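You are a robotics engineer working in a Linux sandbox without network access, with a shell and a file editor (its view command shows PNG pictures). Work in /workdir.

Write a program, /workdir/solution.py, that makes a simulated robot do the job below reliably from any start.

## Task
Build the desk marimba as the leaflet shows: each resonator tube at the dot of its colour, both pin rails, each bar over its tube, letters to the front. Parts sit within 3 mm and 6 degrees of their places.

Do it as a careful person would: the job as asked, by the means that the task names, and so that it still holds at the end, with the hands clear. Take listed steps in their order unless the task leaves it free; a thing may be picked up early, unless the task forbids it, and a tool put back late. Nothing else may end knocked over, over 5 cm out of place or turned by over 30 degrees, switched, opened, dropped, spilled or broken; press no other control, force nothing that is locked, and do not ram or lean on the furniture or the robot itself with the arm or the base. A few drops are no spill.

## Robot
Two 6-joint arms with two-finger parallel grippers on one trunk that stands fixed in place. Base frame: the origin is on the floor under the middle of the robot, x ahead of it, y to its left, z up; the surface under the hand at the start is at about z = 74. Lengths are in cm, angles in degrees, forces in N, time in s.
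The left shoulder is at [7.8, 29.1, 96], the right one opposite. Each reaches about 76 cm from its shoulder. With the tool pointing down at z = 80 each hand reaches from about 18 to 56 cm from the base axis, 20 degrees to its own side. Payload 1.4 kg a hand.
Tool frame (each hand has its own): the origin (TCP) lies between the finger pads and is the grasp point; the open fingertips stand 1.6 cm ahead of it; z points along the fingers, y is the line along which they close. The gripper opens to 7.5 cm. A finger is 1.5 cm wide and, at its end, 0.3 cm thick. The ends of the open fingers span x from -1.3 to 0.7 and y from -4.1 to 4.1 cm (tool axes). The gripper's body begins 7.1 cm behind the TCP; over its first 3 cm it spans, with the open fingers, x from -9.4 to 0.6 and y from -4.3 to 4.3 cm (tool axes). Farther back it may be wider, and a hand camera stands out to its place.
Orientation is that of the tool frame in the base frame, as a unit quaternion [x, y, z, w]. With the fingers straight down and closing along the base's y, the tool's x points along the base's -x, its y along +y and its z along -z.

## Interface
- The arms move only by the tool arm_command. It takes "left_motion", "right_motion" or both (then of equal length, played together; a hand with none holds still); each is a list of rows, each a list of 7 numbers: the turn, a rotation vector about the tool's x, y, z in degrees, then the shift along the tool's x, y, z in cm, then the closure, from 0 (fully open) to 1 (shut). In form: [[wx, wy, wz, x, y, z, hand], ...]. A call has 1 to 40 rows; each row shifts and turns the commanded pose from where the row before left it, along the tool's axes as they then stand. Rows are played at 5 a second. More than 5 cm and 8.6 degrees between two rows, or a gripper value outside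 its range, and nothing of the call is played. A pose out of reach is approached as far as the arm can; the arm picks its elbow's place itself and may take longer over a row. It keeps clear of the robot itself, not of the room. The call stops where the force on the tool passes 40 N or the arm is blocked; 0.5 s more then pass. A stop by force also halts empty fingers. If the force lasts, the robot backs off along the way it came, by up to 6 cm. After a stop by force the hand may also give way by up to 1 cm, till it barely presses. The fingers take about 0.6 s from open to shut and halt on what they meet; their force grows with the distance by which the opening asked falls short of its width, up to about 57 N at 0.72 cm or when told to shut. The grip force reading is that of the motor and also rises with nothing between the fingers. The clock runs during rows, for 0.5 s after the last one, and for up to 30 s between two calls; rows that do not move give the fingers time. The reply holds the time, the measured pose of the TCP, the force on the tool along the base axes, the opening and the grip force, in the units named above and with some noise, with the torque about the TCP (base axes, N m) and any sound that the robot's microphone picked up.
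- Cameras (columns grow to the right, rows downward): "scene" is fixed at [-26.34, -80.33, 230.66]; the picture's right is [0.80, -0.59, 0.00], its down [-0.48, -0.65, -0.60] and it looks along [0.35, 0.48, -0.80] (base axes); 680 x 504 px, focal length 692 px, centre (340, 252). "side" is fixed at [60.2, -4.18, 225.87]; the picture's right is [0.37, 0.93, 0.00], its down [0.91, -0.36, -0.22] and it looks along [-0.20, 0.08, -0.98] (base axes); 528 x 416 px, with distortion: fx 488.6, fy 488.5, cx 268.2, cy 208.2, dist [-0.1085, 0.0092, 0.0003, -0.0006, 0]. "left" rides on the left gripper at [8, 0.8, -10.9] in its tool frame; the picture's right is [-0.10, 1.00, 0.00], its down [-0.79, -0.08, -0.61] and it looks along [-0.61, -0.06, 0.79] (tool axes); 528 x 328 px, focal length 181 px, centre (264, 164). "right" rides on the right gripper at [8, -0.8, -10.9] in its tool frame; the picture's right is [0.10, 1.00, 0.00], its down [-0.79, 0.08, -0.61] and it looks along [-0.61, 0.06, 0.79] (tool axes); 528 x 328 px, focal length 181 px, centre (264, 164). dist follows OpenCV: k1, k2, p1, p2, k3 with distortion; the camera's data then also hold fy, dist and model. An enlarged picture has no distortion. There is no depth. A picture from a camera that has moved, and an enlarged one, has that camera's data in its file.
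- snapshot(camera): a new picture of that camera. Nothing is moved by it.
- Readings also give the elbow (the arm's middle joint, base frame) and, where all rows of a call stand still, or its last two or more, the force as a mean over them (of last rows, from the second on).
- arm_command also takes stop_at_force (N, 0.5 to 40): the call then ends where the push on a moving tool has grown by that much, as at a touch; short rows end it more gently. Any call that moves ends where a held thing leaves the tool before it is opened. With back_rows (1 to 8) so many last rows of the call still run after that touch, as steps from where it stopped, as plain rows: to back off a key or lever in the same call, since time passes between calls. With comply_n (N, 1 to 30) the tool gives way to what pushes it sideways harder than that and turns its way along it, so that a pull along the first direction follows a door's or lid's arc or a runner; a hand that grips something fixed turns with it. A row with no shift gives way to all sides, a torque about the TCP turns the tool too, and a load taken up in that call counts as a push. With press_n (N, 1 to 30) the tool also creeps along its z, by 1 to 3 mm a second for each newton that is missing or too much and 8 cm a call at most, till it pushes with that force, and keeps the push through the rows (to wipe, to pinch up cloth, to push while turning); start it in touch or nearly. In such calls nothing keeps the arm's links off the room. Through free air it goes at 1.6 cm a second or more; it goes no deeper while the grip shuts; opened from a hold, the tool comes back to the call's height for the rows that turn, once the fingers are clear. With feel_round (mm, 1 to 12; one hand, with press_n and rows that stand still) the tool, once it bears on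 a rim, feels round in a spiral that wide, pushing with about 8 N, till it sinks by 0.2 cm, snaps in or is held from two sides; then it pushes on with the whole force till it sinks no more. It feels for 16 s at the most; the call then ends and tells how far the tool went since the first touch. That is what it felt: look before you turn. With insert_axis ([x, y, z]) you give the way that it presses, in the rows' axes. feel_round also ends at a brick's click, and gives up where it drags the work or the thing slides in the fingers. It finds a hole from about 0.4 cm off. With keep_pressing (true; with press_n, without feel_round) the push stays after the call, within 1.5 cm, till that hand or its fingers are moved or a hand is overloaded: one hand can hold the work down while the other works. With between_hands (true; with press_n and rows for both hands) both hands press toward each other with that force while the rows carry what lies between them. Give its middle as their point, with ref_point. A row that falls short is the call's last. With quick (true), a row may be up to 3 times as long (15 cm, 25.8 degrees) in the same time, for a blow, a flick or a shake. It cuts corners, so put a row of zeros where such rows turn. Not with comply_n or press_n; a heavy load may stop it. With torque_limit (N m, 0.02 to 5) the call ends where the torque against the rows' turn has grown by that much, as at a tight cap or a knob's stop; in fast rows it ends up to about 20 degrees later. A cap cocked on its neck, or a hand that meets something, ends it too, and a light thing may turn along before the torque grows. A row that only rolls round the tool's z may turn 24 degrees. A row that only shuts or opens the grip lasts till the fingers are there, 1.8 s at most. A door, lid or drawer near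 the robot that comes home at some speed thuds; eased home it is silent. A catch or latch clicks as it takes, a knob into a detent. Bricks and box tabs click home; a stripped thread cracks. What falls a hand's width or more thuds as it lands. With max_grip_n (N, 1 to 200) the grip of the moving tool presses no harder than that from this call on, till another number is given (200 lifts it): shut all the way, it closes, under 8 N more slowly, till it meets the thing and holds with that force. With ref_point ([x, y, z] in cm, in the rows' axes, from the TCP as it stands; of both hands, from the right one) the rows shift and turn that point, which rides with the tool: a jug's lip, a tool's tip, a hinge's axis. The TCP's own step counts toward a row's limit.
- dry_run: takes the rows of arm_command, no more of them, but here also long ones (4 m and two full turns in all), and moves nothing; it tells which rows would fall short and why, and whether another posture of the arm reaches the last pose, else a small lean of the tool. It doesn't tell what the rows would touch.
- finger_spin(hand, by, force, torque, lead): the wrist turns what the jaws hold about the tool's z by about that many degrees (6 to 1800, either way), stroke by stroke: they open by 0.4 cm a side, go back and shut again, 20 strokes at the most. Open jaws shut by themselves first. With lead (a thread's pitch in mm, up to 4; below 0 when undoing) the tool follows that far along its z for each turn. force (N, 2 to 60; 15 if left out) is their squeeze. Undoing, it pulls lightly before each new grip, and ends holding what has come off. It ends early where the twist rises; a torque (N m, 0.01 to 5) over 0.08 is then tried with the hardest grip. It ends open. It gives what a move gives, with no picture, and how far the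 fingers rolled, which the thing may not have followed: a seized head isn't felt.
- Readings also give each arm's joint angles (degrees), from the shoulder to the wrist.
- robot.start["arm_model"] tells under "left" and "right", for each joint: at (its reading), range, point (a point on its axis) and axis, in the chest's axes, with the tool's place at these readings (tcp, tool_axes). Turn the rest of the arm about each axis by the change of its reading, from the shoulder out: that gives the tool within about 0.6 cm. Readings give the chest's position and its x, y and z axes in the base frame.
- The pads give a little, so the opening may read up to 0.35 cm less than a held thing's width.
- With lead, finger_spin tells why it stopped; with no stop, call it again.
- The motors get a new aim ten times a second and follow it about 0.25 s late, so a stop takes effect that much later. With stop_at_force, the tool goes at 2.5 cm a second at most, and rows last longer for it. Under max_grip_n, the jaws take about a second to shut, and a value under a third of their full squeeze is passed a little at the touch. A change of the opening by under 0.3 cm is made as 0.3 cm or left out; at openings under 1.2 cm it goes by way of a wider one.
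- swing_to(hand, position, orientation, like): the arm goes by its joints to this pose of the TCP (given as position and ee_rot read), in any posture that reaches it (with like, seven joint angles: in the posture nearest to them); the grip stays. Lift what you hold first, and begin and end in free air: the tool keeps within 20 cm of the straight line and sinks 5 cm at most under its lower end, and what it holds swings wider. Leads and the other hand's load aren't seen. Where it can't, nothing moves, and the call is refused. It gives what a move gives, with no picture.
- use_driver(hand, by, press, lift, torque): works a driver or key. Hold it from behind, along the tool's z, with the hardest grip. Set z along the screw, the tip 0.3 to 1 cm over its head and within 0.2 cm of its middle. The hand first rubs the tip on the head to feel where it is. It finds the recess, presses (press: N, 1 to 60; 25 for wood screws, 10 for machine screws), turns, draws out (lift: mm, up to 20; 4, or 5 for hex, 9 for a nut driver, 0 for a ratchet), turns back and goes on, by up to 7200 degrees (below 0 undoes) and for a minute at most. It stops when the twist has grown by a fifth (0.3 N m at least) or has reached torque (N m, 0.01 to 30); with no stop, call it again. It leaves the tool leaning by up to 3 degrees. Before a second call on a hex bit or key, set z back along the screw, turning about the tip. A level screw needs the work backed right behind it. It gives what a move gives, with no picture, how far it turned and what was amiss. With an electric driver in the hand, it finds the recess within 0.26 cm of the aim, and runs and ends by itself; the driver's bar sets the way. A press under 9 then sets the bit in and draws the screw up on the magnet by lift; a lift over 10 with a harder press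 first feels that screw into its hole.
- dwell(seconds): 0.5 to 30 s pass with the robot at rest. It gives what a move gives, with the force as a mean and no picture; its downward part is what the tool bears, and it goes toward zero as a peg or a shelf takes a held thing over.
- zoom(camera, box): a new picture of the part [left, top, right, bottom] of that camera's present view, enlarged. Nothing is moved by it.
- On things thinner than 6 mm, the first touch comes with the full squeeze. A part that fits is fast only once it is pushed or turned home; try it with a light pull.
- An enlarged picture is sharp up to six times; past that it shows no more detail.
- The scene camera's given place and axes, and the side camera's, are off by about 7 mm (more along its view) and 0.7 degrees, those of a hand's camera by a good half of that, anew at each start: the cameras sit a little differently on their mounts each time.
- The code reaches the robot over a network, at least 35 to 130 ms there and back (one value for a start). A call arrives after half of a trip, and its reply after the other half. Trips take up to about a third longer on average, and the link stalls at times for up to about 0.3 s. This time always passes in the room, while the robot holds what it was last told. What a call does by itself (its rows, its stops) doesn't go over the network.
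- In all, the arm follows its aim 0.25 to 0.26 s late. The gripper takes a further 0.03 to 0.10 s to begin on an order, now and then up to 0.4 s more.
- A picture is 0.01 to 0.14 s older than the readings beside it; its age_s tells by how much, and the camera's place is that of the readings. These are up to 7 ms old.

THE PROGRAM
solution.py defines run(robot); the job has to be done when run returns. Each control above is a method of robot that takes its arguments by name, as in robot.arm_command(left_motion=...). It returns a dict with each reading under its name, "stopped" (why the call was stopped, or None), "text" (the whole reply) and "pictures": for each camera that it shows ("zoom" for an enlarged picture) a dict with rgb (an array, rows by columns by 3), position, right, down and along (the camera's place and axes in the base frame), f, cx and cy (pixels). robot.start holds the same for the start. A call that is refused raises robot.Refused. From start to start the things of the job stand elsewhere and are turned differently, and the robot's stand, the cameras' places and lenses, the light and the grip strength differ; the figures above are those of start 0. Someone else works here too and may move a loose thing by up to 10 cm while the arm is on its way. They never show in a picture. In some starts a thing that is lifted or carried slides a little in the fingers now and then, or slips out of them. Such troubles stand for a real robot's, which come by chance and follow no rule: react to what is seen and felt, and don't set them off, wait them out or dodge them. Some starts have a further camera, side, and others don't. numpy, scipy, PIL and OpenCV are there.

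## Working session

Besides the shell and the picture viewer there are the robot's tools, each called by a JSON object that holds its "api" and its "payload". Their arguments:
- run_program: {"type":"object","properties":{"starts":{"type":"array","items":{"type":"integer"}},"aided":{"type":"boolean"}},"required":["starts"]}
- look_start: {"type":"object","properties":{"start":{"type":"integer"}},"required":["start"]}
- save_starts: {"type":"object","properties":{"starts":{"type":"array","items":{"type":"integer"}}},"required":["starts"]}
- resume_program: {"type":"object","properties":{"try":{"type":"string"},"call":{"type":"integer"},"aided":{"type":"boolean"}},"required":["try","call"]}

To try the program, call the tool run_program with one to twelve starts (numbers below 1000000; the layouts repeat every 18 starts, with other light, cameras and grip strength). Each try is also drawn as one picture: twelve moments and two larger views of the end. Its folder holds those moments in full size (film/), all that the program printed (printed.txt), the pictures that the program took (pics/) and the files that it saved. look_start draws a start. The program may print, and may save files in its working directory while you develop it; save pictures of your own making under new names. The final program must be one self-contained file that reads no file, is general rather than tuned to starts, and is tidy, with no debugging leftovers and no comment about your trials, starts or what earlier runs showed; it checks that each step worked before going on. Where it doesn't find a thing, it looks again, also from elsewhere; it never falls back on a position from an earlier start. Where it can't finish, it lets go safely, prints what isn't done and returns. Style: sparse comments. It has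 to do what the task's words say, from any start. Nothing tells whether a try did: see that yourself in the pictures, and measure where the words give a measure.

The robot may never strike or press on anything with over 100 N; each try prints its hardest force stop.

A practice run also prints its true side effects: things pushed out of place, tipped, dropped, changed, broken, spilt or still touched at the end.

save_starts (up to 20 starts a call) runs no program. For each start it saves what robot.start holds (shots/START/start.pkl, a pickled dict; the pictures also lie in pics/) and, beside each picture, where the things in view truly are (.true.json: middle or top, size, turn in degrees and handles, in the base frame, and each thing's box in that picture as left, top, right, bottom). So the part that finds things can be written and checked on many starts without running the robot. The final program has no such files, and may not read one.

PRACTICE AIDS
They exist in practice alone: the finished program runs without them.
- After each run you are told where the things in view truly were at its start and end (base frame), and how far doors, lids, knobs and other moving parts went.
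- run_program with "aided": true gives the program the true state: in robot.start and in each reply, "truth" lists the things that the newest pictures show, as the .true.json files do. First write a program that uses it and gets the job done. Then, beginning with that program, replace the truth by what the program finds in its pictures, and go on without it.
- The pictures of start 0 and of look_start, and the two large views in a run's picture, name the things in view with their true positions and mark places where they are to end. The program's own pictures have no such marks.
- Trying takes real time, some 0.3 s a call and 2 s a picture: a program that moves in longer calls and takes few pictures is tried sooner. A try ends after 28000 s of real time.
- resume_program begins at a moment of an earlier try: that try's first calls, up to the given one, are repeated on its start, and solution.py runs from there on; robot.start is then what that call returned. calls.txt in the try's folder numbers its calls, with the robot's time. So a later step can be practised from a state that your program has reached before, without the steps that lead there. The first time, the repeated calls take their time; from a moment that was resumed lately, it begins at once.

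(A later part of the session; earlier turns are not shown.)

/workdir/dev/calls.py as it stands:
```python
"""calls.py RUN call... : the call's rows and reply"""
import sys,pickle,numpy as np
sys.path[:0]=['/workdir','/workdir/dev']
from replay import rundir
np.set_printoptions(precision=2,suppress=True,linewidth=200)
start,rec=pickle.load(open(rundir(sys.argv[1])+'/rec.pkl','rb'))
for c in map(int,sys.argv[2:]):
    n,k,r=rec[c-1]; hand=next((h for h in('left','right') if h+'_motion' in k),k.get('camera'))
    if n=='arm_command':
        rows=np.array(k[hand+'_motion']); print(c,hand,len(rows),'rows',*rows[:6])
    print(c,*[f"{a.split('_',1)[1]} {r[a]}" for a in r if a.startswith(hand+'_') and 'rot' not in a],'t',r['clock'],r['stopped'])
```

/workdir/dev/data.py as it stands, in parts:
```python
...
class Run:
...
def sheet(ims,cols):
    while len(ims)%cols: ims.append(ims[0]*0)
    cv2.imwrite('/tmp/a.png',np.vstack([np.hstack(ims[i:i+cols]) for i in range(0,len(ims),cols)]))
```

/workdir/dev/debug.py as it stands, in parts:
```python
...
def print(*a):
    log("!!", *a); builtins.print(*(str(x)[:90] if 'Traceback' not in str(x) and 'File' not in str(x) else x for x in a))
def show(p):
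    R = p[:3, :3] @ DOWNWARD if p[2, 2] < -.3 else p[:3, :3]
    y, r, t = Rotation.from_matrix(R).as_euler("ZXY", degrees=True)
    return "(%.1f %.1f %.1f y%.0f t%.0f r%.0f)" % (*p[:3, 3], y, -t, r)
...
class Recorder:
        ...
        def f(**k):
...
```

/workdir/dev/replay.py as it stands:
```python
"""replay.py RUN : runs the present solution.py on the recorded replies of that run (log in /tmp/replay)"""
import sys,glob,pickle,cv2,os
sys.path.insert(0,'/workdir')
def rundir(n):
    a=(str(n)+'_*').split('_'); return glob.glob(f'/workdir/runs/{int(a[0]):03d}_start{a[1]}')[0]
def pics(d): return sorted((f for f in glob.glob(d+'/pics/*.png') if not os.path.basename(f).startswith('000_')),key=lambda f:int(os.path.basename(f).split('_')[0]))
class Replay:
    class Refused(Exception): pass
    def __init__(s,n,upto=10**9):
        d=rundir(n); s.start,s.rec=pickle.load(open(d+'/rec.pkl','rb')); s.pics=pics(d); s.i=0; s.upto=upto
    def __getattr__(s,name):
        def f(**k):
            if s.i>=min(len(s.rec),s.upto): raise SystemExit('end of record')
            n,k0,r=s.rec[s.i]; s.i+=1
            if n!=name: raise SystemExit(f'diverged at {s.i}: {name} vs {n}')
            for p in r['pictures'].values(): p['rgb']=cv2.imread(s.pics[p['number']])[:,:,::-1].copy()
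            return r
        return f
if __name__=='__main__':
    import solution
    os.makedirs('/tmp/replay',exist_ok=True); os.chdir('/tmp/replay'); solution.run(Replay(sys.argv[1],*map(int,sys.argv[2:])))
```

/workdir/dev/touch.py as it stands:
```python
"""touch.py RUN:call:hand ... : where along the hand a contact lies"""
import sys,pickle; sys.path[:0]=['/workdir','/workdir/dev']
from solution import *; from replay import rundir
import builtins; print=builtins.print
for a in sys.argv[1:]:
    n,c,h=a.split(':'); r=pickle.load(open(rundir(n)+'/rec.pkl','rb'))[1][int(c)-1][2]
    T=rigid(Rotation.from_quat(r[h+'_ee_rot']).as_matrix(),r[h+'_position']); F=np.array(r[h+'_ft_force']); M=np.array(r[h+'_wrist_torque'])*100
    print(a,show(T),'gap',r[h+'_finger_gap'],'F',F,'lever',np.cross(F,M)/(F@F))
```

```bash
cd /workdir; python3 dev/touch.py 20_11:500:left; python3 dev/calls.py 20_11 500 575 576 | cut -c1-330; python3 dev/calls.py 20_12 322 | cut -c1-330; dev/lg 20_11 490 500 160 'travel|pick'; dev/lg 20_11 570 577 160 'travel|put'; cat runs/0{18,19,20}_start*/log.txt | grep -E 'leant|struck' | wc -l; grep -E 'leant|struck' runs/0{18,19,20}_start*/log.txt | cut -c6-120; cat > /tmp/t.py <<'E'
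exec(open('/workdir/dev/data.py').read())
R=Run('20_11'); ims=[]
for c in sorted({f['call'] for f in R.F if 63<f['call']<80}):
    fs=[f for f in R.F if f['call']==c and f['name']=='red tube']
    if not fs: continue
    fs.sort(key=lambda f:-f['q']); print(c,len(fs),[(S.show(f['pose']),round(f['q'],2),f['n']) for f in fs[:3]])
    ims.append(cv2.imread(R.P[fs[0]['views'][0][0]]))
    print([(t['centre'],t['tilt']) for t in R.rec[c-1][2].get('truth',[]) if abs(sum(t['size'])-14.55)<.1])
sheet(ims,3)
E
python3 /tmp/t.py
```

```text
20_11:500:left (19.3 26.4 80.1 y26 t-25 r4) gap 5.92 F [ 2.1 -1.9 11.7] lever [5.08 7.62 0.33]
500 left 4 rows [ 0.57 -1.49  0.18 -0.57 -0.14  0.6   0.2 ] [-0.01 -0.03  0.   -0.29 -0.01  0.64  0.2 ] [-0.01 -0.03  0.   -0.29  0.    0.65  0.2 ] [0.  0.  0.  0.  0.  0.  0.2]
500 position [19.33, 26.43, 80.06] ft_force [2.1, -1.9, 11.7] wrist_torque [0.89, -0.58, -0.3] finger_gap 5.92 grasp_force 0.0 joint angles [-0.8, 22.5, 0.0, 135.5, 46.7, 83.3, 24.5] elbow [18.11, 30.2, 120.4] t 834.9 stopped in row 4 (left hand): the force on the tool passed its limit at 56 N (the readings are from after the st
575 right 6 rows [ 0.81 -0.52  0.85 -0.48 -0.42 -0.38  1.  ] [ 0.01  0.04  0.01 -0.4   0.02  0.51  1.  ] [ 0.01  0.03  0.   -0.41  0.01  0.51  1.  ] [ 0.    0.04  0.01 -0.4   0.01  0.5   1.  ] [ 0.01  0.04  0.   -0.4   0.01  0.51  1.  ] [0. 0. 0. 0. 0. 0. 1.]
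575 position [25.59, -31.52, 78.87] ft_force [-0.2, 0.1, 1.5] wrist_torque [0.04, 0.04, 0.01] finger_gap 3.33 grasp_force 39.4 joint angles [27.4, 34.8, 0.0, 129.9, 43.3, 117.9, -41.4] elbow [21.11, -22.09, 117.7] t 991.5 stopped in row 6 (right hand): the arm was blocked; the commanded pose is now the measured one
576 right 7 rows [-0.03 -0.19 -0.03  1.83  0.01 -2.29  1.  ] [-0.03 -0.16 -0.02  1.86  0.   -2.32  1.  ] [-0.04 -0.13 -0.04  1.86  0.01 -2.35  1.  ] [-0.04 -0.11 -0.03  1.87  0.02 -2.38  1.  ] [ 0.    0.    0.    0.16  0.   -0.2   1.  ] [0. 0. 0. 0. 0. 0. 1.]
576 position [25.7, -31.54, 90.86] ft_force [0.8, -0.1, -1.6] mean force [0.57, -0.43, -1.55] wrist_torque [0.0, -0.05, 0.05] finger_gap 3.33 grasp_force 39.6 joint angles [27.3, 13.3, 0.0, 123.8, 70.0, 118.0, -41.7] elbow [13.21, -26.3, 121.7] t 993.5 None
322 right 6 rows [-0.72 -0.   -1.22 -0.12  0.38 -0.16  1.  ] [-0.01  0.03 -0.01 -0.49  0.    0.49  1.  ] [-0.01  0.03 -0.01 -0.5   0.    0.48  1.  ] [-0.01  0.03 -0.01 -0.5   0.    0.48  1.  ] [-0.02  0.04 -0.01 -0.49  0.    0.48  1.  ] [0. 0. 0. 0. 0. 0. 1.]
322 position [22.69, -20.28, 78.25] ft_force [-0.8, 0.3, 1.1] wrist_torque [-0.02, 0.02, 0.0] finger_gap 3.34 grasp_force 36.5 joint angles [10.7, 50.6, 0.0, 108.4, 64.1, 72.3, 19.7] elbow [28.01, -25.82, 112.78] t 491.2 None
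491 travel right (26.0 -38.0 98.0 y-0 t-0 r0) off [.13 -.05 .41] [-18. -5. 109. 74. -1. -18.]
492 travel left (21.5 27.9 89.0 y24 t-20 r0) off [-.3 -.1 .45] [4. 9. 124. 69. -6. -18.]
495 pick 4.0 off [-1.15 -1.38 -9.28] [2.31 .76 -.49] change [.52 -1.37 .19] [.01 -. -.02]
497 pick 1.7 off [-1.31 -.12 -1.92] [-.07 -.42 .24] change [.54 -1.56 .2] [.01 . -.02]
499 pick 1.7 off [.29 -. -.35] [1.03 -1.3 .38] change [.49 -1.63 .18] [.28 -. -.78]
571 travel right (25.7 -31.3 91.6 y75 t-39 r0) off [-.09 .21 -.07] [28. 13. 123. 71. -27. -40.]
576 travel right (25.6 -31.5 91.7 y76 t-39 r1) off [.11 -.02 -.19] [27. 13. 124. 70. -28. -42.]
577 travel right (34.1 12.6 90.9 y60 t35 r-0) off [.03 -.59 .5] [56. 30. 84. 29. 2. -4.]
11
020_start11/log.txt: 575 1183s TEXT the right forearm leant on something, up to 13 N
020_start11/log.txt: 576 1185s TEXT the right forearm leant on something, up to 5 N
020_start12/log.txt: 322  741s TEXT the right forearm leant on something, up to 7 N
020_start12/log.txt: 323  743s TEXT the right forearm leant on something, up to 5 N
020_start12/log.txt: 324  744s TEXT the right forearm leant on something, up to 6 N
020_start3/log.txt: 636 1249s TEXT the left forearm leant on something, up to 38 N
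020_start3/log.txt: 637 1251s TEXT the left forearm leant on something, up to 38 N
020_start3/log.txt: 638 1252s TEXT the left forearm leant on something, up to 36 N
020_start6/log.txt: 602 1307s TEXT the right forearm leant on something, up to 25 N
020_start6/log.txt: 603 1308s TEXT the right forearm leant on something, up to 26 N
020_start6/log.txt: 604 1310s TEXT the right forearm leant on something, up to 25 N
70 1 [('(49.4 15.2 75.7 y-108 t-1 r-1)', np.float64(0.18), 92)]
[([23.7, 35.6, 77.7], 0)]
74 40 [('(67.9 3.6 82.5 y149 t9 r0)', np.float64(0.5), 46), ('(62.2 7.0 73.4 y-36 t-9 r5)', np.float64(0.5), 56), ('(30.4 -17.7 74.2 y-40 t-3 r12)', np.float64(0.41), 84)]
[([23.7, 35.6, 77.7], 0)]
78 49 [('(55.2 14.8 94.8 y125 t28 r6)', np.float64(0.8), 33), ('(65.8 0.4 81.7 y142 t-0 r2)', np.float64(0.52), 30), ('(48.2 10.8 86.5 y135 t2 r86)', np.float64(0.5), 58)]
[([23.7, 35.6, 77.7], 0)]
```

View /tmp/a.png

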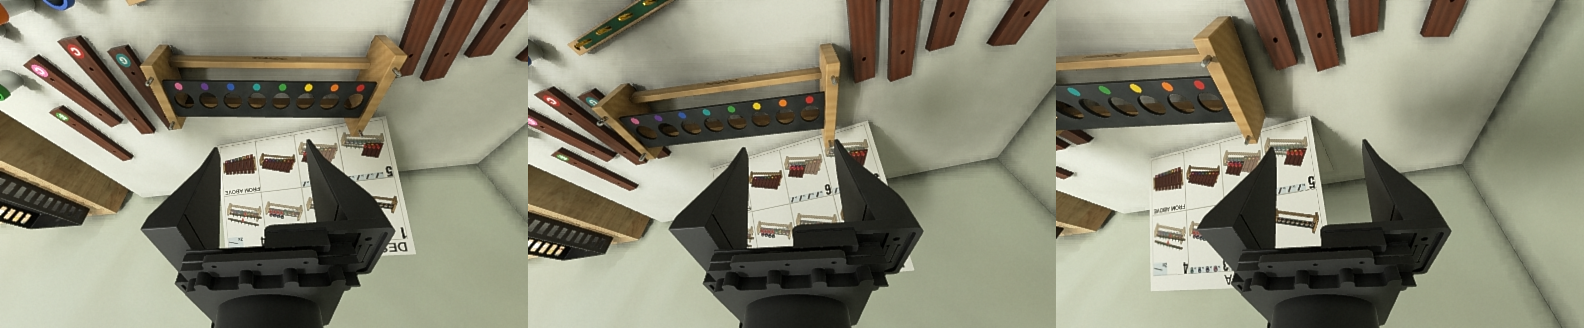

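```bash
cd /workdir; ls; ls src dev; wc -l src/*.py; cat src/a_geometry.py src/b_*.py
```

```text
dev
pics
runs
shots
solution.py
src
start0
dev:
base0.py
bench_detect.py
bench_frame.py
boot.py
build.py
c_vision_old.py
cal.py
calls.py
colours.py
crop.py
d_kin_old.py
data.py
debug.py
drops.py
ed.py
entries.py
final.py
jt.py
layouts.pkl
layouts.py
lg
mont.py
noway.py
ov.py
plansim.py
replay.py
show_fit.py
touch.py
why.py
x_drop.py
x_make.py

src:
a_geometry.py
b_parts.py
c_vision.py
d_kinematics.py
e_arm.py
f_desk.py
g_plan.py
h_job.py
  101 src/a_geometry.py
  162 src/b_parts.py
  340 src/c_vision.py
   91 src/d_kinematics.py
  193 src/e_arm.py
  239 src/f_desk.py
  183 src/g_plan.py
  340 src/h_job.py
 1649 total
"""Builds the desk marimba: tubes, then pin rails, then bars.

Parts are found by fitting 3-D models to the hand cameras' pictures. A held part and the frame
are fitted in the same pictures, so their relative pose does not depend on the arm's readings.
"""
import itertools
from collections import namedtuple
from functools import cached_property

import cv2
import numpy as np
from scipy.spatial.transform import Rotation

# ---------------------------------------------------------------- rigid poses

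UP = np.array([0.0, 0.0, 1.0])
DOWNWARD = np.diag([-1.0, 1.0, -1.0])


def rigid(rot=np.eye(3), at=(0, 0, 0)):
    pose = np.eye(4)
    pose[:3, :3], pose[:3, 3] = rot, at
    return pose


def turn(*degrees):
    return Rotation.from_rotvec(np.ravel(degrees), degrees=True).as_matrix()


def turn_of(rot):
    return Rotation.from_matrix(rot[:3, :3]).as_rotvec(degrees=True)


def pointing(yaw, tilt=0.0, roll=0.0):
    """Tool axes with the fingers down, tipped away from the hand's camera by tilt."""
    return Rotation.from_euler("ZXY", [yaw, roll, -tilt], degrees=True).as_matrix() @ DOWNWARD


def planar(x, y, z, yaw=0.0):
    return rigid(turn(0, 0, yaw), (x, y, z))


def inverse(pose):
    return rigid(pose[:3, :3].T, -pose[:3, :3].T @ pose[:3, 3])


def apply(pose, points):
    return np.asarray(points, float) @ pose[:3, :3].T + pose[:3, 3]


def carry(poses, points):
    """The points as each of the poses carries them."""
    return np.asarray(points) @ poses[:, :3, :3].transpose(0, 2, 1) + poses[:, None, :3, 3]


def shifted(pose, by):
    return rigid(pose[:3, :3], pose[:3, 3] + by)


def raised(pose, by):
    return shifted(pose, by * UP)


def turned(pose, rot, about):
    return rigid(rot @ pose[:3, :3], rot @ (pose[:3, 3] - about) + about)


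def blend(a, b, share):
    rot = a[:3, :3] @ turn(share * turn_of(a[:3, :3].T @ b[:3, :3]))
    return rigid(rot, a[:3, 3] + share * (b[:3, 3] - a[:3, 3]))


def norm(v):
    return np.linalg.norm(v, axis=-1)


def unit(v):
    return v / np.maximum(norm(v), 1e-9)[..., None]


def wrap(degrees):
    return (degrees + 180) % 360 - 180


def heading(v):
    return np.degrees(np.arctan2(v[1], v[0]))


def lean(pose):
    return np.degrees(np.arccos(np.clip(pose[2, 2], -1, 1)))


def ring(x, y, z, radius, count):
    a = (np.arange(count) + 0.5) * 2 * np.pi / count
    return np.stack([x + radius * np.cos(a), y + radius * np.sin(a), np.full(count, float(z))], 1)


def grid(xs, ys, zs):
    return np.array(list(itertools.product(xs, ys, zs)), float)


# ---------------------------------------------------------------- the kit

TABLE = 74.0
COLOURS = ("red", "orange", "yellow", "green", "teal", "blue", "purple", "pink")
GREY, BLACK, WOOD, ROSE, FELT, BRASS, METAL, BORE = range(8, 16)

# Per material: hue, saturation and log brightness against the table. Light hardly changes the hue.
HUE, SATURATION, BRIGHTNESS = np.array([
    (-28, 0.35, -0.7), (-5, 0.32, -0.45), (20, 0.29, -0.3), (90, 0.24, -0.85),
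    (151, 0.25, -0.6), (-166, 0.29, -0.7), (-125, 0.19, -0.55), (-59, 0.145, -0.25),
    (0, 0, -0.05), (0, 0, -1.5), (5, 0.13, -0.5), (-14, 0.16, -1.05),
    (116, 0.12, -0.95), (13, 0.30, -1.0), (0, 0, -0.7), (-14, 0.10, -2.0)], np.float32).T
HUE_AXIS = np.exp(1j * np.radians(HUE))
SPREADS = np.stack([0.022 + 0.15 * SATURATION, np.where(SATURATION, 0.009, 0.022), np.where(SATURATION, 0.65, 0.5)])
SPREADS[:, METAL], SPREADS[:, BORE] = (0.025, 0.025, 0.9), (0.08, 0.04, 0.6)
CONTRAST = ~np.eye(len(HUE), dtype=bool)
CONTRAST[[GREY, METAL, WOOD, BRASS], [METAL, GREY, BRASS, WOOD]] = False

PITCH = 4.1
STATIONS = (np.arange(8) - 3.5) * PITCH
PLATE_TOP, BOARD_TOP, DOWEL_TOP, DOWEL_X = 7.42, 8.0, 9.82, 17.6
COLLAR, FELT_TOP, PIN_TOP = 1.42, 1.62, 4.22
PAD = np.array([0.0, 0.0, 1.1])
TILTS = (-20, -10, 0, 10, 20, 27, 34)

Solid = namedtuple("Solid", "material x y half low high round taper holes lining")


def box(material, x, y, width, depth, low, high, holes=(), lining=BORE):
    return Solid(material, x, y, (width / 2, depth / 2), low, high, False, 0, holes, lining)


def rod(material, x, y, radius, low, high, holes=(), taper=0):
    return Solid(material, x, y, (radius, radius), low, high, True, taper, holes, METAL)


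def peg(material, x, y, radius, low, high):
    return [rod(material, x, y, radius, low, high - 0.25), rod(material, x, y, radius, high - 0.25, high, taper=0.4)]


def corners_of(solids):
    return np.vstack([grid((s.x - s.half[0], s.x + s.half[0]), (s.y - s.half[1], s.y + s.half[1]),
                           (s.low, s.high)) for s in solids])


class Lie:
    """A way in which a part rests on the table, with the grasps that suit it.

    It is found by its key material. The fingers close on its width at one of the holds, and spins are
    the turns that leave it alike. A fallen part is to be brought into the lie named then, and may
    touch down there tipped by one of the tips. Makeshifts only serve to get it out of a tight spot.
    """

    def __init__(self, key, width=0, holds=(), tilts=TILTS, yaws=(90, -90), rolls=(0,), spins=(0,),
                 rest=np.eye(4), then=None, tips=(0,)):
        self.key, self.width, self.rest, self.then, self.tips, self.makeshifts = key, width, rest, then, tips, []
        self.spins = np.array([planar(0, 0, 0, spin) for spin in spins])
        grasps, awkward = [], []
        for hold, yaw, tilt, roll in itertools.product(holds, yaws[:1] if 180 in spins else yaws, tilts, rolls):
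            rot = rest[:3, :3].T @ pointing(yaw, tilt, roll)
            grasps.append(rigid(rot, hold - rot @ PAD))
            awkward.append(((tilt - 8) / 25) ** 2 + (norm(hold[:2]) / 3.3) ** 2 + abs(roll) / 2)
        self.grasps, self.awkward = np.array(grasps), np.array(awkward) * (0.4 if then else 1)


class Body:
    """A piece of the kit; pose is where it was last seen.

    A part's seat is its place on the frame, entry the height over the seat at which it meets
    its hole or pins, feet the points that must then line up, and width what the fingers are to span.
    """
    least_edges = 25

    def __init__(self, name, solids):
        self.name, self.solids = name, solids
        self.low, self.high = corners_of(solids).min(0), corners_of(solids).max(0)
        self.shell = grid(*(np.linspace(a, b, 2 + int((b - a) / 2.5)) for a, b in zip(self.low, self.high)))
        self.pose, self.lie, self.width, self.seated = None, None, None, False

    @property
    def centre(self):
        return apply(self.pose, (self.low + self.high) / 2)

    def coincides(self, pose, other):
        """Whether another piece of its kind is on the map where this one would be in that pose."""
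        middle = apply(inverse(pose), other.centre)
        return type(other) is type(self) and norm(middle - np.clip(middle, self.low, self.high)) < 0.4

    def find_lie(self):
        spins = self.lies[0].spins
        fits = np.array([(self.pose @ spins)[:, 2, :3] @ lie.rest[2, :3] for lie in self.lies])
        lie, spin = np.unravel_index(fits.round(6).argmax(), fits.shape)
        self.lie, self.pose = self.lies[lie], self.pose @ spins[spin]


class Frame(Body):
    least_edges = 100

    def __init__(self):
        solids = [box(BLACK, 0, 0, 33.44, 6.76, PLATE_TOP - 0.5, PLATE_TOP,
                      [(x, 0, 1.58) for x in STATIONS], BLACK)]
        solids += [rod(k, x, -2.6, 0.56, PLATE_TOP, PLATE_TOP + 0.06) for k, x in enumerate(STATIONS)]
        solids += [box(WOOD, 0, y, 33.44, 0.9, 0.9, 3.2) for y in (-4.0, 4.0)]
        for x, depth, dowel in ((-DOWEL_X, 15.1, 5.8), (DOWEL_X, 11.8, 4.14)):
            solids.append(box(WOOD, x, 0, 1.76, depth, 0.4, BOARD_TOP))
            solids += [s for y in (-dowel, dowel) for s in peg(METAL, x, y, 0.3, BOARD_TOP, DOWEL_TOP)]
        super().__init__("frame", solids)
        self.lies = [Lie(key) for key in (0, 3, 5, 7, WOOD)]


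class Tube(Body):
    feet, play = np.zeros((1, 3)), 0.08

    def __init__(self, k):
        height = (7.35, 6.5, 5.7, 5.3, 4.6, 4.0, 3.5, 3.3)[k]
        neck, bore = height - COLLAR, [(0, 0, 1.38)]
        super().__init__(f"{COLOURS[k]} tube", [rod(k, 0, 0, 1.8, height - 0.09, height, bore, 0.7),
                                                rod(k, 0, 0, 1.8, neck, height - 0.09, bore),
                                                rod(METAL, 0, 0, 1.5, 0, neck)])
        self.seat, self.entry = planar(STATIONS[k], 0, PLATE_TOP - neck), neck
        hold, steep, spins = np.array([0, 0, height - 0.85]), (-42, -35, -28, *TILTS, 41, 47), range(0, 360, 15)
        upright = Lie(k, 3.6, [hold], spins=spins)
        lying = Lie(k, 3.6, [hold], steep, rest=rigid(turn(heading((0.3, neck)), 0, 0), 1.5 * UP),
                    then=upright, tips=(-8, 0, 8))
        across = Lie(k, 3.5, [hold + (0, 0.3, 0), 0.8 * UP], rest=lying.rest, then=lying)
        along = Lie(k, height + 0.2, [height / 2 * UP + (0, 0.4, 0)], yaws=(0, 180), rest=lying.rest, then=lying)
        lying.makeshifts = [lie for lie in (across, along) if lie.width < 7]
        inverted = Lie(k, 3.6, [hold - 0.3 * UP], steep, spins=spins, rest=rigid(turn(180, 0, 0), height * UP),
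                       then=lying, tips=(-20, 0, 20))
        self.lies = upright, lying, inverted


class Rail(Body):
    """Held by two neighbouring pins, so that the camera sees both of its ends."""
    feet, play, least_edges = grid((-DOWEL_X, DOWEL_X), [0], [0]), 0.1, 70

    def __init__(self, side):
        solids = [box(WOOD, 0, 0, 37.0, 1.54, 0, 1.4, [(x, 0, 0.31) for x in self.feet[:, 0]]),
                  box(FELT, 0, 0, 32.7, 1.15, 1.4, FELT_TOP)]
        solids += [s for x in STATIONS for s in peg(BRASS, x, 0, 0.19, FELT_TOP, PIN_TOP)]
        super().__init__("rear rail" if side > 0 else "front rail", solids)
        self.seat, self.entry = planar(0, side * 4.968, BOARD_TOP, -side * 2.7), DOWEL_TOP - BOARD_TOP
        span, gaps, tilts = PITCH + 0.38, PITCH * np.arange(-2, 3), (-30, *TILTS, 41)
        upright = Lie(FELT, span, grid(gaps, [0], [2.8]), tilts, spins=(0, 180))
        self.lies = upright, Lie(WOOD, span, grid(gaps, [0.2], [3.45]), tilts,
                                 rest=rigid(turn(90, 0, 0), 0.77 * UP), then=upright, tips=(0, 18))


class Bar(Body):
    play = 0.12

    def __init__(self, k):
        length = 20.5 - 0.7 * k
        self.feet = grid([0], (-0.276 * length, 0.276 * length), [0])
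        super().__init__(f"{COLOURS[k]} bar", [
            box(ROSE, 0, 0, 3.4, length, 0, 1.5, [(0, y, 0.3) for y in self.feet[:, 1]]),
            rod(k, 0, 1.7 - length / 2, 1.07, 1.5, 1.51)])
        self.seat, self.entry = planar(STATIONS[k], 0, BOARD_TOP + FELT_TOP), PIN_TOP - FELT_TOP
        holds = grid([0], (1.9 - length / 2, -2.5, 0, 2.5, length / 2 - 1.9), [0.95])
        upright = Lie(k, 3.4, holds, rolls=(-8, 0, 8))
        self.lies = upright, Lie(ROSE, 3.4, holds[::4] - 0.3 * UP, (-28, *TILTS),
                                 rest=rigid(turn(180, 0, 0), 1.5 * UP), then=upright, tips=(-72, 72))
```

```bash
cd /workdir; cat src/c_*.py src/d_*.py
```

```text
# ---------------------------------------------------------------- seeing


def cast(solid, origin, rays):
    """Depth at which each ray meets the solid, inf where it misses."""
    o = origin - (solid.x, solid.y, 0)
    rays = np.where(np.abs(rays) < 1e-9, 1e-9, rays)
    a, b = (solid.low - o[2]) / rays[:, 2], (solid.high - o[2]) / rays[:, 2]
    near, far = np.minimum(a, b), np.maximum(a, b)
    if solid.round:
        radius, growth = solid.half[0] - solid.taper * (o[2] - solid.low), -solid.taper * rays[:, 2]
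        square, middle = (rays[:, :2] ** 2).sum(1) - growth ** 2, radius * growth - rays[:, :2] @ o[:2]
        root = np.sqrt(np.maximum(middle ** 2 - square * (o[:2] @ o[:2] - radius ** 2), 0))
        near = np.maximum(near, (middle - root) / square)
        far = np.minimum(far, np.where(square > 0, (middle + root) / square, np.inf))
    else:
        for i in (0, 1):
            a, b = (-solid.half[i] - o[i]) / rays[:, i], (solid.half[i] - o[i]) / rays[:, i]
            near, far = np.maximum(near, np.minimum(a, b)), np.minimum(far, np.maximum(a, b))
    hit = (near < far) & (near > 0)
    in_hole = np.zeros(len(rays), bool)
    for x, y, radius in solid.holes:
        enters = norm(o[:2] + near[:, None] * rays[:, :2] - (x, y)) < radius
        leaves = norm(o[:2] + far[:, None] * rays[:, :2] - (x, y)) < radius
        hit &= ~(enters & leaves)
        in_hole |= enters
    return np.where(hit, near, np.inf), in_hole


def trace(bodies, eye, rays):
    """Depth, material and running number of the solid that each ray meets first."""
    depth, material, owner = np.full(len(rays), np.inf), np.full(len(rays), GREY), np.full(len(rays), -1)
    numbers = itertools.count()
    for solids, pose in bodies:
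        origin, local = apply(inverse(pose), eye), rays @ pose[:3, :3]
        directions = unit(local)
        for solid, number in zip(solids, numbers):
            middle = (solid.x, solid.y, (solid.low + solid.high) / 2) - origin
            size = solid.half[0] ** 2 + solid.half[1] ** 2 + (solid.high - solid.low) ** 2 / 4
            near = np.flatnonzero((directions @ middle) ** 2 > middle @ middle - size)
            if len(near):
                d, in_hole = cast(solid, origin, local[near])
                first = d < depth[near]
                near, in_hole = near[first], in_hole[first]
                depth[near] = d[first]
                material[near] = np.where(in_hole, solid.lining, solid.material)
                owner[near] = np.where(in_hole, -1, number)
    return depth, material, owner


def outline(solid, eye, step=0.25):
    """The solid's edges as seen from the eye, each as the middles and directions of its short pieces."""
    edges, base = [], (solid.x, solid.y, 0)

    def line(a, b):
        a, b = np.add(a, base), np.add(b, base)
        count = 1 + int(norm(b - a) / step)
        edges.append((a + np.outer((np.arange(count) + 0.5) / count, b - a), np.tile((b - a) / count, (count, 1))))

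    def circle(x, y, z, radius):
        rim = ring(x, y, z, radius, max(14, int(2 * np.pi * radius / step)))
        edges.append((rim + base, (rim - (x, y, z))[:, [1, 0, 2]] * (-1, 1, 0) * 2 * np.pi / len(rim)))

    levels = (solid.high, solid.low) if solid.high - solid.low > 0.1 else (solid.high,)
    if solid.round:
        radius = {z: solid.half[0] - solid.taper * (z - solid.low) for z in (solid.low, solid.high, eye[2])}
        for z in levels:
            circle(0, 0, z, radius[z])
        to_eye = eye[:2] - (solid.x, solid.y)
        if norm(to_eye) > abs(radius[eye[2]]):
            for side in (-1, 1):
                a = np.radians(heading(to_eye)) + side * np.arccos(radius[eye[2]] / norm(to_eye))
                line(*[(radius[z] * np.cos(a), radius[z] * np.sin(a), z) for z in (solid.low, solid.high)])
    else:
        corners = np.array([(-1, -1), (1, -1), (1, 1), (-1, 1)]) * solid.half
        for a, b in zip(corners, np.roll(corners, 1, 0)):
            line((*a, solid.low), (*a, solid.high))
            for z in levels:
                line((*a, z), (*b, z))
    for (x, y, radius), z in itertools.product(solid.holes, levels):
        circle(x, y, z, radius)
    return edges


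def shade(rgb):
    """Chroma, as a complex number whose angle is the hue, and log brightness of white-balanced colours."""
    red, green, blue = np.moveaxis(rgb + 0.03, -1, 0)
    total = red + green + blue
    return (0.707 * (red - blue) + 0.408j * (2 * green - red - blue)) / total, np.log(total / 3)


def likeness(chroma, brightness, material):
    turned_chroma, lighter = chroma / HUE_AXIS[material], brightness - BRIGHTNESS[material]
    full, spread = SATURATION[material], SPREADS[:, material]
    paler = turned_chroma.real - np.clip(turned_chroma.real, full * np.exp(-1.4 * np.maximum(lighter, 0)), full)
    grain = 0.003 * np.exp(-brightness)
    distance = ((paler / np.hypot(spread[0], grain)) ** 2 + (lighter / spread[2]) ** 2
                + (turned_chroma.imag / np.hypot(spread[1] + 0.03 * abs(chroma), grain)) ** 2)
    return np.square(np.square(1 / (1 + distance / 6)))


class View:
    """One picture, with the camera's pose in the base frame."""

    def __init__(self, picture, pose, white, hidden=()):
        self.rgb = picture["rgb"].astype(np.float32) / np.asarray(white, np.float32)
        self.f, self.centre = picture["f"], np.array([picture["cx"], picture["cy"]])
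        self.size = np.array(self.rgb.shape[1::-1])
        self.pose = pose
        self.free = np.ones(self.rgb.shape[:2], np.uint8)
        for corners in hidden:
            hull = cv2.convexHull(np.clip(self.project(corners), -1e4, 1e4).astype(np.int32))
            cv2.fillConvexPoly(self.free, hull, 0)
        self.free[[0, 1, -2, -1]] = 0
        self.free[:, [0, 1, -2, -1]] = 0

    def project(self, points):
        q = (points - self.pose[:3, 3]) @ self.pose[:3, :3]
        return self.centre + self.f * q[..., :2] / np.maximum(q[..., 2:], 0.05)

    def rays(self, pixels):
        flat = (pixels - self.centre) / self.f
        return np.c_[flat, np.ones(len(flat))] @ self.pose[:3, :3].T

    def at_height(self, pixels, z):
        rays = self.rays(pixels)
        depth = (z - self.pose[2, 3]) / np.minimum(rays[:, 2], -1e-3)
        return self.pose[:3, 3] + rays * depth[:, None]

    def cells(self, pixels):
        cell = np.clip(pixels, 0, self.size - 1).astype(int)
        return cell[..., 1], cell[..., 0]

    def sees(self, pixels):
        return self.free[self.cells(pixels)] > 0

    def colours(self, pixels):
        pixels = (pixels - 0.5).astype(np.float32)
        return cv2.remap(self.rgb, pixels[..., 0], pixels[..., 1], cv2.INTER_LINEAR,
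                         borderMode=cv2.BORDER_REPLICATE)

    @cached_property
    def shares(self):
        """For each material, how likely each pixel shows it."""
        shades = shade(cv2.GaussianBlur(self.rgb, (0, 0), 0.7))
        like = np.stack([likeness(*shades, material) for material in range(len(HUE))])
        return like / (like.sum(0) + 1e-4)


Edges = namedtuple("Edges", "points normals inner outer clean body worth")


def visible_edges(view, bodies, others):
    """Points on the bodies' edges that part two materials; clean ones have no other edge close by.

    Bodies and others are lists of (solids, pose); others only hide or back the edges.
    The points of a long edge are worth less each, as they tend to be mistaken together.
    """
    eye = view.pose[:3, 3]
    placed = [(solid, pose) for solids, pose in bodies for solid in solids]
    lines = [(apply(pose, middles), directions @ pose[:3, :3].T, np.full(len(middles), number))
             for number, (solid, pose) in enumerate(placed)
             for middles, directions in outline(solid, apply(inverse(pose), eye))]
    points, pieces, owners = map(np.concatenate, zip(*lines))
    line = np.repeat(np.arange(len(lines)), [len(middles) for middles, _, _ in lines])
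    pixels = view.project(points)
    strokes = 100 * (view.project(points + 0.01 * pieces) - pixels)
    keep = np.diff(np.cumsum(norm(strokes) * view.sees(pixels)) // 3.5, prepend=0) > 0
    points, pixels, owners, line = points[keep], pixels[keep], owners[keep], line[keep]
    normals = unit(strokes[keep])[:, ::-1] * (1, -1)
    rays = view.rays(np.vstack([pixels + s * normals for s in (-2.0, -0.3, 0.3, 2.0)]))
    depth, material, owner = (table.reshape(4, -1) for table in trace([*bodies, *others], eye, rays))
    flip = owner[1] != owners
    normals[flip] *= -1
    for table in (depth, material, owner):
        table[:, flip] = table[::-1, flip]
    own_depth = (points - eye) @ view.pose[:3, 2]
    keep = ((owner[1] == owners) & CONTRAST[material[0], material[3]] & CONTRAST[material[1], material[2]]
            & (depth[1] > own_depth - 0.6) & (depth[2] > own_depth - 0.3)
            & view.sees(pixels - 4 * normals) & view.sees(pixels + 4 * normals))
    clean = (material[0] == material[1]) & (material[2] == material[3])
    body = np.repeat(np.arange(len(bodies)), [len(solids) for solids, _ in bodies])[owners]
    worth = 1.5 / (1 + np.bincount(line, keep)[line] / 16)
    return Edges(*(column[keep] for column in (points, normals, material[0], material[3], clean, body, worth)))


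def match_edges(view, edges, reach):
    """Offset along each normal, in pixels, of the matching edge, and how sure the match is."""
    pixels, normals = view.project(edges.points), edges.normals
    steps = np.arange(-reach - 3, reach + 4.0)
    line = pixels[:, None] + steps[:, None] * normals[:, None]
    along = (normals[:, ::-1] * (1, -1))[:, None]
    rgb = (view.colours(line - along) + view.colours(line) + view.colours(line + along)) / 3
    shades = shade(rgb)
    own, other = likeness(*shades, edges.inner[:, None]), likeness(*shades, edges.outer[:, None])
    inside = own / (own + other + 0.003)
    outside = (other + 0.001) / (own + other + 0.003)
    slope = norm(rgb[:, 2:] - rgb[:, :-2])
    contrast = slope / (norm(rgb[:, 2:] + rgb[:, :-2]) / 2 + 0.1)
    left, mid, right = slope[:, 1:-3], slope[:, 2:-2], slope[:, 3:-1]
    seen = view.sees(line)
    typical = np.maximum(inside[:, 1:-5], inside[:, :-6]) * np.maximum(outside[:, 5:-1], outside[:, 6:])
    # Sheen and exposure change a colour, but hardly the way in which it differs from its neighbour.
    found, known = (np.stack([chroma.real, chroma.imag, 0.15 * brightness], -1)
                    for chroma, brightness in (shades, (SATURATION * HUE_AXIS, BRIGHTNESS)))
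    expected = unit(known[edges.inner] - known[edges.outer])
    agreement = (unit(found[:, 1:-5] - found[:, 5:-1]) * expected[:, None]).sum(-1)
    sure = (np.maximum(typical, 0.3 * np.maximum(agreement, 0) ** 4) * np.tanh(contrast[:, 2:-2] / 0.2)
            * ((mid >= left) & (mid > right) & seen[:, :-6] & seen[:, 6:]))
    best = np.argmax(sure * np.exp(-0.7 * (steps[3:-3] / reach) ** 2), 1)
    at = np.arange(len(best)), best
    fine = 0.5 * (right[at] - left[at]) / np.maximum(2 * mid[at] - left[at] - right[at], 1e-6)
    return steps[3:-3][best] + np.clip(fine, -0.5, 0.5), sure[at]


def edge_terms(pose, view, edges, local, target, sure, reach, tighten, plays):
    """Per edge point: how it moves with the pose, its error, its weight, whether it is in place, its body."""
    points, blur = apply(pose, local), np.where(edges.clean, 0, 1.2)
    error = ((target - view.project(points)) * edges.normals).sum(1)
    q = (points - view.pose[:3, 3]) @ view.pose[:3, :3]
    pull = np.c_[edges.normals, -(edges.normals * q[:, :2]).sum(1) / q[:, 2]] * (view.f / q[:, 2:])
    pull = pull @ view.pose[:3, :3].T
    spread = np.hypot(max(0.6, tighten * reach), blur)
    weight = edges.worth * sure / (1 + (error / spread) ** 2) ** 1.5 / (1 + spread ** 2 + 2 * blur)
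    weight *= np.where(edges.inner < len(COLOURS), 1 + min(tighten * reach, 3) ** 2, 1)
    close = (sure > 0) & (np.abs(error) < np.hypot(np.maximum(1, (0.07 + plays[edges.body]) * view.f / q[:, 2]), blur))
    return np.c_[np.radians(np.cross(points - pose[:3, 3], pull)), pull], error, weight, close, edges.body


def hue_votes(matches):
    """How many of the kit's colours show inside the edges as they should, less those that show otherwise."""
    chroma = np.zeros(len(HUE), complex)
    for view, edges, *_ in matches:
        inside = view.rgb[view.cells(view.project(edges.points) - 2 * edges.normals)]
        np.add.at(chroma, edges.inner, shade(inside)[0])
    shown = np.flatnonzero(abs(chroma[:len(COLOURS)]) > 0.4)
    hues = (chroma[shown, None] / HUE_AXIS[:len(COLOURS)]).real.argmax(1)
    return 2 * (hues == shown).sum() - len(shown)


Fit = namedtuple("Fit", "pose quality count score spread hues")


def fit(views, bodies, pose, loose, others, search):
    """Refines the pose of joined bodies, each given as (solids, place, play), by their edges.

    loose gives the doubt in the starting pose about (degrees) and along (cm) its own axes.
    Quality is the share of the expected edges that was found in place, and is low as well
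    if those are missing that fix the body in some one direction. Score is the number found
    less the number missing, and spread the pose's covariance.
    """
    start, plays = pose, np.array([play for _, _, play in bodies])
    axes = np.kron(np.eye(2), pose[:3, :3]) / loose
    weight = axes @ axes.T
    for span in [s for s in (search, search, search / 2, search / 4) if s > 0.2] + [0.2, 0.15]:
        placed, matches = [(solids, pose @ at) for solids, at, _ in bodies], []
        for view in views:
            edges = visible_edges(view, placed, others)
            if len(edges.points):
                scale = view.f / np.median((edges.points - view.pose[:3, 3]) @ view.pose[:3, 2])
                reach = int(np.clip(span * scale, 3, 45))
                offset, sure = match_edges(view, edges, reach)
                target = view.project(edges.points) + offset[:, None] * edges.normals
                matches.append((view, edges, apply(inverse(pose), edges.points), target, sure * (sure > 0.12), reach))
        if sum(np.count_nonzero(match[4]) for match in matches) < 8:
            return Fit(pose, 0.0, 0, 0, None, 0)
        for tighten in (0.6, 0.4, 0.25, 0.15, 0.15):
            drift = np.r_[turn_of(pose[:3, :3] @ start[:3, :3].T), pose[:3, 3] - start[:3, 3]]
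            terms = map(np.concatenate, zip(*(edge_terms(pose, *match, tighten, plays) for match in matches)))
            rows, errors, weights, close, owners = terms
            lhs, rhs = weight.copy(), -weight @ drift
            for owner in np.unique(owners):
                own = owners == owner
                weighted = rows[own].T * weights[own]
                give = np.eye(6) + weighted @ rows[own] * (plays[owner] * np.array([4, 4, 4, 1, 1, 0.5])) ** 2
                weighted = np.linalg.solve(give, weighted)
                lhs, rhs = lhs + weighted @ rows[own], rhs + weighted @ errors[own]
            change = np.linalg.solve(lhs, rhs)
            pose = rigid(turn(change[:3]) @ pose[:3, :3], pose[:3, 3] + change[3:])
    worth = np.concatenate([edges.worth for _, edges, *_ in matches])
    pulls = unit(rows[:, 3:])[:, :2] * np.sqrt(worth)[:, None]
    shares = np.linalg.solve(pulls.T @ pulls + 2 * np.eye(2), pulls[close].T @ pulls[close] + 1.3 * np.eye(2))
    quality = min(np.average(close, weights=worth), 1.4 * np.linalg.eigvals(shares).real.min())
    return Fit(pose, quality, len(close), worth @ (2 * close - 1), np.linalg.inv(lhs), hue_votes(matches))


def probes(solids, rest):
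    """Points on top of a resting body, by material, and points just beside it."""
    corners = apply(rest, corners_of(solids))
    low, high = corners.min(0) - 1.5, corners.max(0) + 1.5
    xs, ys = np.arange(low[0], high[0], 0.2), np.arange(low[1], high[1], 0.2)
    eye = 2000 * UP
    rays = unit(grid(xs, ys, [0]) - eye)
    depth, material, _ = trace([(solids, rest)], eye, rays)
    plain = np.isin(material, (GREY, METAL))
    points = eye + rays * np.where(plain, np.median(depth[~plain]), depth)[:, None]
    away = cv2.distanceTransform(plain.reshape(len(xs), -1).astype(np.uint8), cv2.DIST_L2, 3).ravel()
    rng = np.random.default_rng(0)
    groups = {m: rng.permutation(points[material == m])[:int(2 * np.sqrt((material == m).sum()))]
              for m in np.unique(material) if m not in (GREY, METAL, BORE, BRASS)}
    return groups, rng.permutation(points[(away > 3) & (away < 6)])[:40]


def candidates(view, solids, rest, key, allowed, most):
    """Likely poses of a body that lies as in rest, but anywhere and turned any way."""
    groups, beside = probes(solids, rest)
    anchor = groups[key][np.argmin(norm(groups[key] - groups[key].mean(0)))]
    seeds = view.at_height(np.argwhere((view.shares[key] > 0.4) & (view.free > 0))[:, ::-1] + 0.5, anchor[2])
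    seeds = seeds[allowed(seeds)]
    for cell in (0.3, 0.5, 0.8, 1.2, 2.0):
        seeds = seeds[np.unique(np.round(seeds[:, :2] / cell), axis=0, return_index=True)[1]]
        if len(seeds) < 350:
            break
    if not len(seeds):
        return []
    own = view.shares[list(groups)].sum(0)
    tests = [(points, view.shares[m], np.sqrt(len(points))) for m, points in groups.items()]
    tests.append((beside, 1 - own, 5.0))
    yaws = np.arange(0, 360, np.degrees(0.5 / norm(beside - anchor).max()))
    scores = np.zeros((len(yaws), len(seeds)))
    for score, yaw in zip(scores, yaws):
        rot = turn(0, 0, yaw)
        for points, share, weight in tests:
            cells = view.cells(view.project(seeds[:, None] + (points - anchor) @ rot.T))
            score += weight * np.log(np.where(view.free[cells], share[cells], 0.3).mean(1) + 0.05)
    scores = np.exp(scores / sum(t[2] for t in tests))
    poses, extent = [], np.abs(corners_of(solids)).max(0) + 0.8
    for flat in np.argsort(-scores, axis=None)[:3000]:
        i, j = np.unravel_index(flat, scores.shape)
        if scores[i, j] < 0.35 or len(poses) >= most:
            break
        rot = turn(0, 0, yaws[i])
        pose = rigid(rot, seeds[j] - rot @ anchor) @ rest
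        if all((np.abs(apply(inverse(other), pose[:3, 3])) > extent).any() for other in poses):
            poses.append(pose)
            if 45 < lean(rest) < 135:
                poses.append(turned(pose, turn(0, 0, 180), seeds[j]))
    return poses


# ---------------------------------------------------------------- the arms' geometry

HANDS = ("left", "right")
SIDE = {"left": 1, "right": -1}
UPPER_ARM, FOREARM, WRIST_LINK, ELBOW_STRAIGHT = 26.4, 25.23, 7.4, 13.77
WRIST = np.array([-4.4, 0, -16.63])
CAMERA_BLOCK = np.array([8.8, 0, -12.3])
ARM_BASE = {hand: np.array([6.0, 30.0 * SIDE[hand], 96.0]) for hand in HANDS}
BASE_PLATE = np.array([(-16.4, -42.3, 78.4), (16.4, 42.3, 84.7)])
FULL_GAP = 7.5


def joint_angles(hand, poses):
    """Swing, shoulder, elbow, wrist pitch, wrist yaw and roll for tool poses (..., 4, 4)."""
    x, y, z = (poses[..., :3, i] for i in range(3))
    wrist = poses[..., :3, 3] + poses[..., :3, :3] @ WRIST - ARM_BASE[hand]
    out = unit(wrist * (1, 1, 0))
    pitch = np.arctan2((z * out).sum(-1), z[..., 2]) % (2 * np.pi)
    r = (wrist * out).sum(-1) - 2.0 - WRIST_LINK * np.sin(pitch)
    h = wrist[..., 2] - WRIST_LINK * np.cos(pitch)
    cosine = (r * r + h * h - UPPER_ARM ** 2 - FOREARM ** 2) / (2 * UPPER_ARM * FOREARM)
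    bend = np.arccos(np.clip(cosine, -1, 1))
    shoulder = np.arctan2(r, h) - np.arctan2(FOREARM * np.sin(bend), UPPER_ARM + FOREARM * np.cos(bend))
    elbow = bend + np.radians(ELBOW_STRAIGHT)
    hinge = -np.cos(pitch)[..., None] * out + np.sin(pitch)[..., None] * UP
    return np.degrees(np.stack([
        np.arctan2(out[..., 1], out[..., 0]), shoulder, elbow - np.maximum(cosine - 1, 0),
        pitch - shoulder - elbow, np.arcsin(np.clip((z * np.cross(UP, out)).sum(-1), -1, 1)),
        np.arctan2((hinge * y).sum(-1), -(hinge * x).sum(-1))], -1))


def reach_margin(hand, poses):
    """Degrees that the tightest joint has left, or their like in stretch; below zero is out of reach."""
    q = joint_angles(hand, poses)
    joints = np.minimum(q - (-120, -40, 0, -88, -70, -118), (120, 118, 168, 88, 70, 118) - q).min(-1)
    slack = (UPPER_ARM + FOREARM) * (1 - np.cos(np.radians(q[..., 2] - ELBOW_STRAIGHT) / 2)) - 0.6
    tip = poses[..., :2, 3] - ARM_BASE[hand][:2]
    apart = np.minimum(norm(tip) - 11, norm(tip + poses[..., :2, :3] @ CAMERA_BLOCK) - 9)
    return np.minimum(joints, 5 * np.minimum(slack, apart))


def plate_room(points):
    return norm(points - np.clip(points, *BASE_PLATE))


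def sight_room(tools, spots):
    """By how much the hand camera's line of sight to a spot passes the robot's base plate."""
    eyes = tools[..., :3, 3] + tools[..., :3, :3] @ CAMERA_BLOCK
    return np.min([plate_room(eyes + share * (spots - eyes)) for share in np.linspace(0.1, 0.8, 12)], 0)


def run_up(hand, pose):
    """A pose just above, from which every joint turns past its friction on the way down."""
    nudged = np.array([pose @ rigid(turn(step[:3]), step[3:]) for step in 0.01 * np.eye(6)])
    slopes = (joint_angles(hand, nudged) - joint_angles(hand, pose)) / 0.01
    step = np.linalg.lstsq(slopes.T, (-0.35, -1.2, -1.8, 3.0, 0.8, 0.8), rcond=None)[0].clip(-2.5, 2.5)
    return pose @ rigid(turn(step[:3]), step[3:])


def crossing(hand, start, end):
    """Poses along a straight way on which the wrist's joints turn evenly, and so within their range."""
    ends = joint_angles(hand, np.array([start, end]))
    wrists = np.c_[ends[:, 1:4].sum(1), -ends[:, 4], ends[:, 5]]
    count = 2 + int(max(norm(end[:3, 3] - start[:3, 3]) / 3, norm(wrists[1] - wrists[0]) / 6))
    poses = []
    for at, angles in zip(np.linspace(start[:3, 3], end[:3, 3], count), np.linspace(*wrists, count)):
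        rot, out = Rotation.from_euler("YXZ", angles, degrees=True).as_matrix(), (at - ARM_BASE[hand])[:2]
        aside = np.degrees(np.arcsin(np.clip(rot[1] @ WRIST / norm(out), -1, 1)))
        poses.append(rigid(turn(0, 0, heading(out) + aside) @ rot, at))
    return poses


def finger(side, gap, faces=(0, 1)):
    """Points on a finger's inner (0) and outer (1) face, in the tool frame."""
    levels = (-7.0, -5.5, -4.0, -2.0, 0.0, 1.5)
    points = []
    for z in (1.5, 1.0, 0.5, *range(0, -8, -1)):
        back = np.interp(z, levels, (-9.5, -8.4, -5.2, -3.2, -1.9, -1.2))
        thickness = np.interp(z, levels, (2.3, 2.3, 1.6, 0.9, 0.6, 0.3))
        points.append(grid(np.linspace(back, 0.65, 5), [side * (gap / 2 + f * thickness) for f in faces], [z]))
    return np.vstack(points)


def gripper(gap):
    """Points on the outside of the hand, in the tool frame."""
    return np.vstack([finger(-1, gap, [1]), finger(1, gap, [1]),
                      grid(np.linspace(-9.4, 0.6, 4), np.linspace(-4.3, 4.3, 4), [-7.1]),
                      grid((-9.4, 0.6), (-4.3, 4.3), [-9]), *(ring(-4.4, 0, z, 5, 6) for z in (-14, -19, -24)),
                      CAMERA_BLOCK + grid((-1.4, 1.4), (-2, 2), (-1.4, 1.4)), [(4, 0, -11)]])
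```

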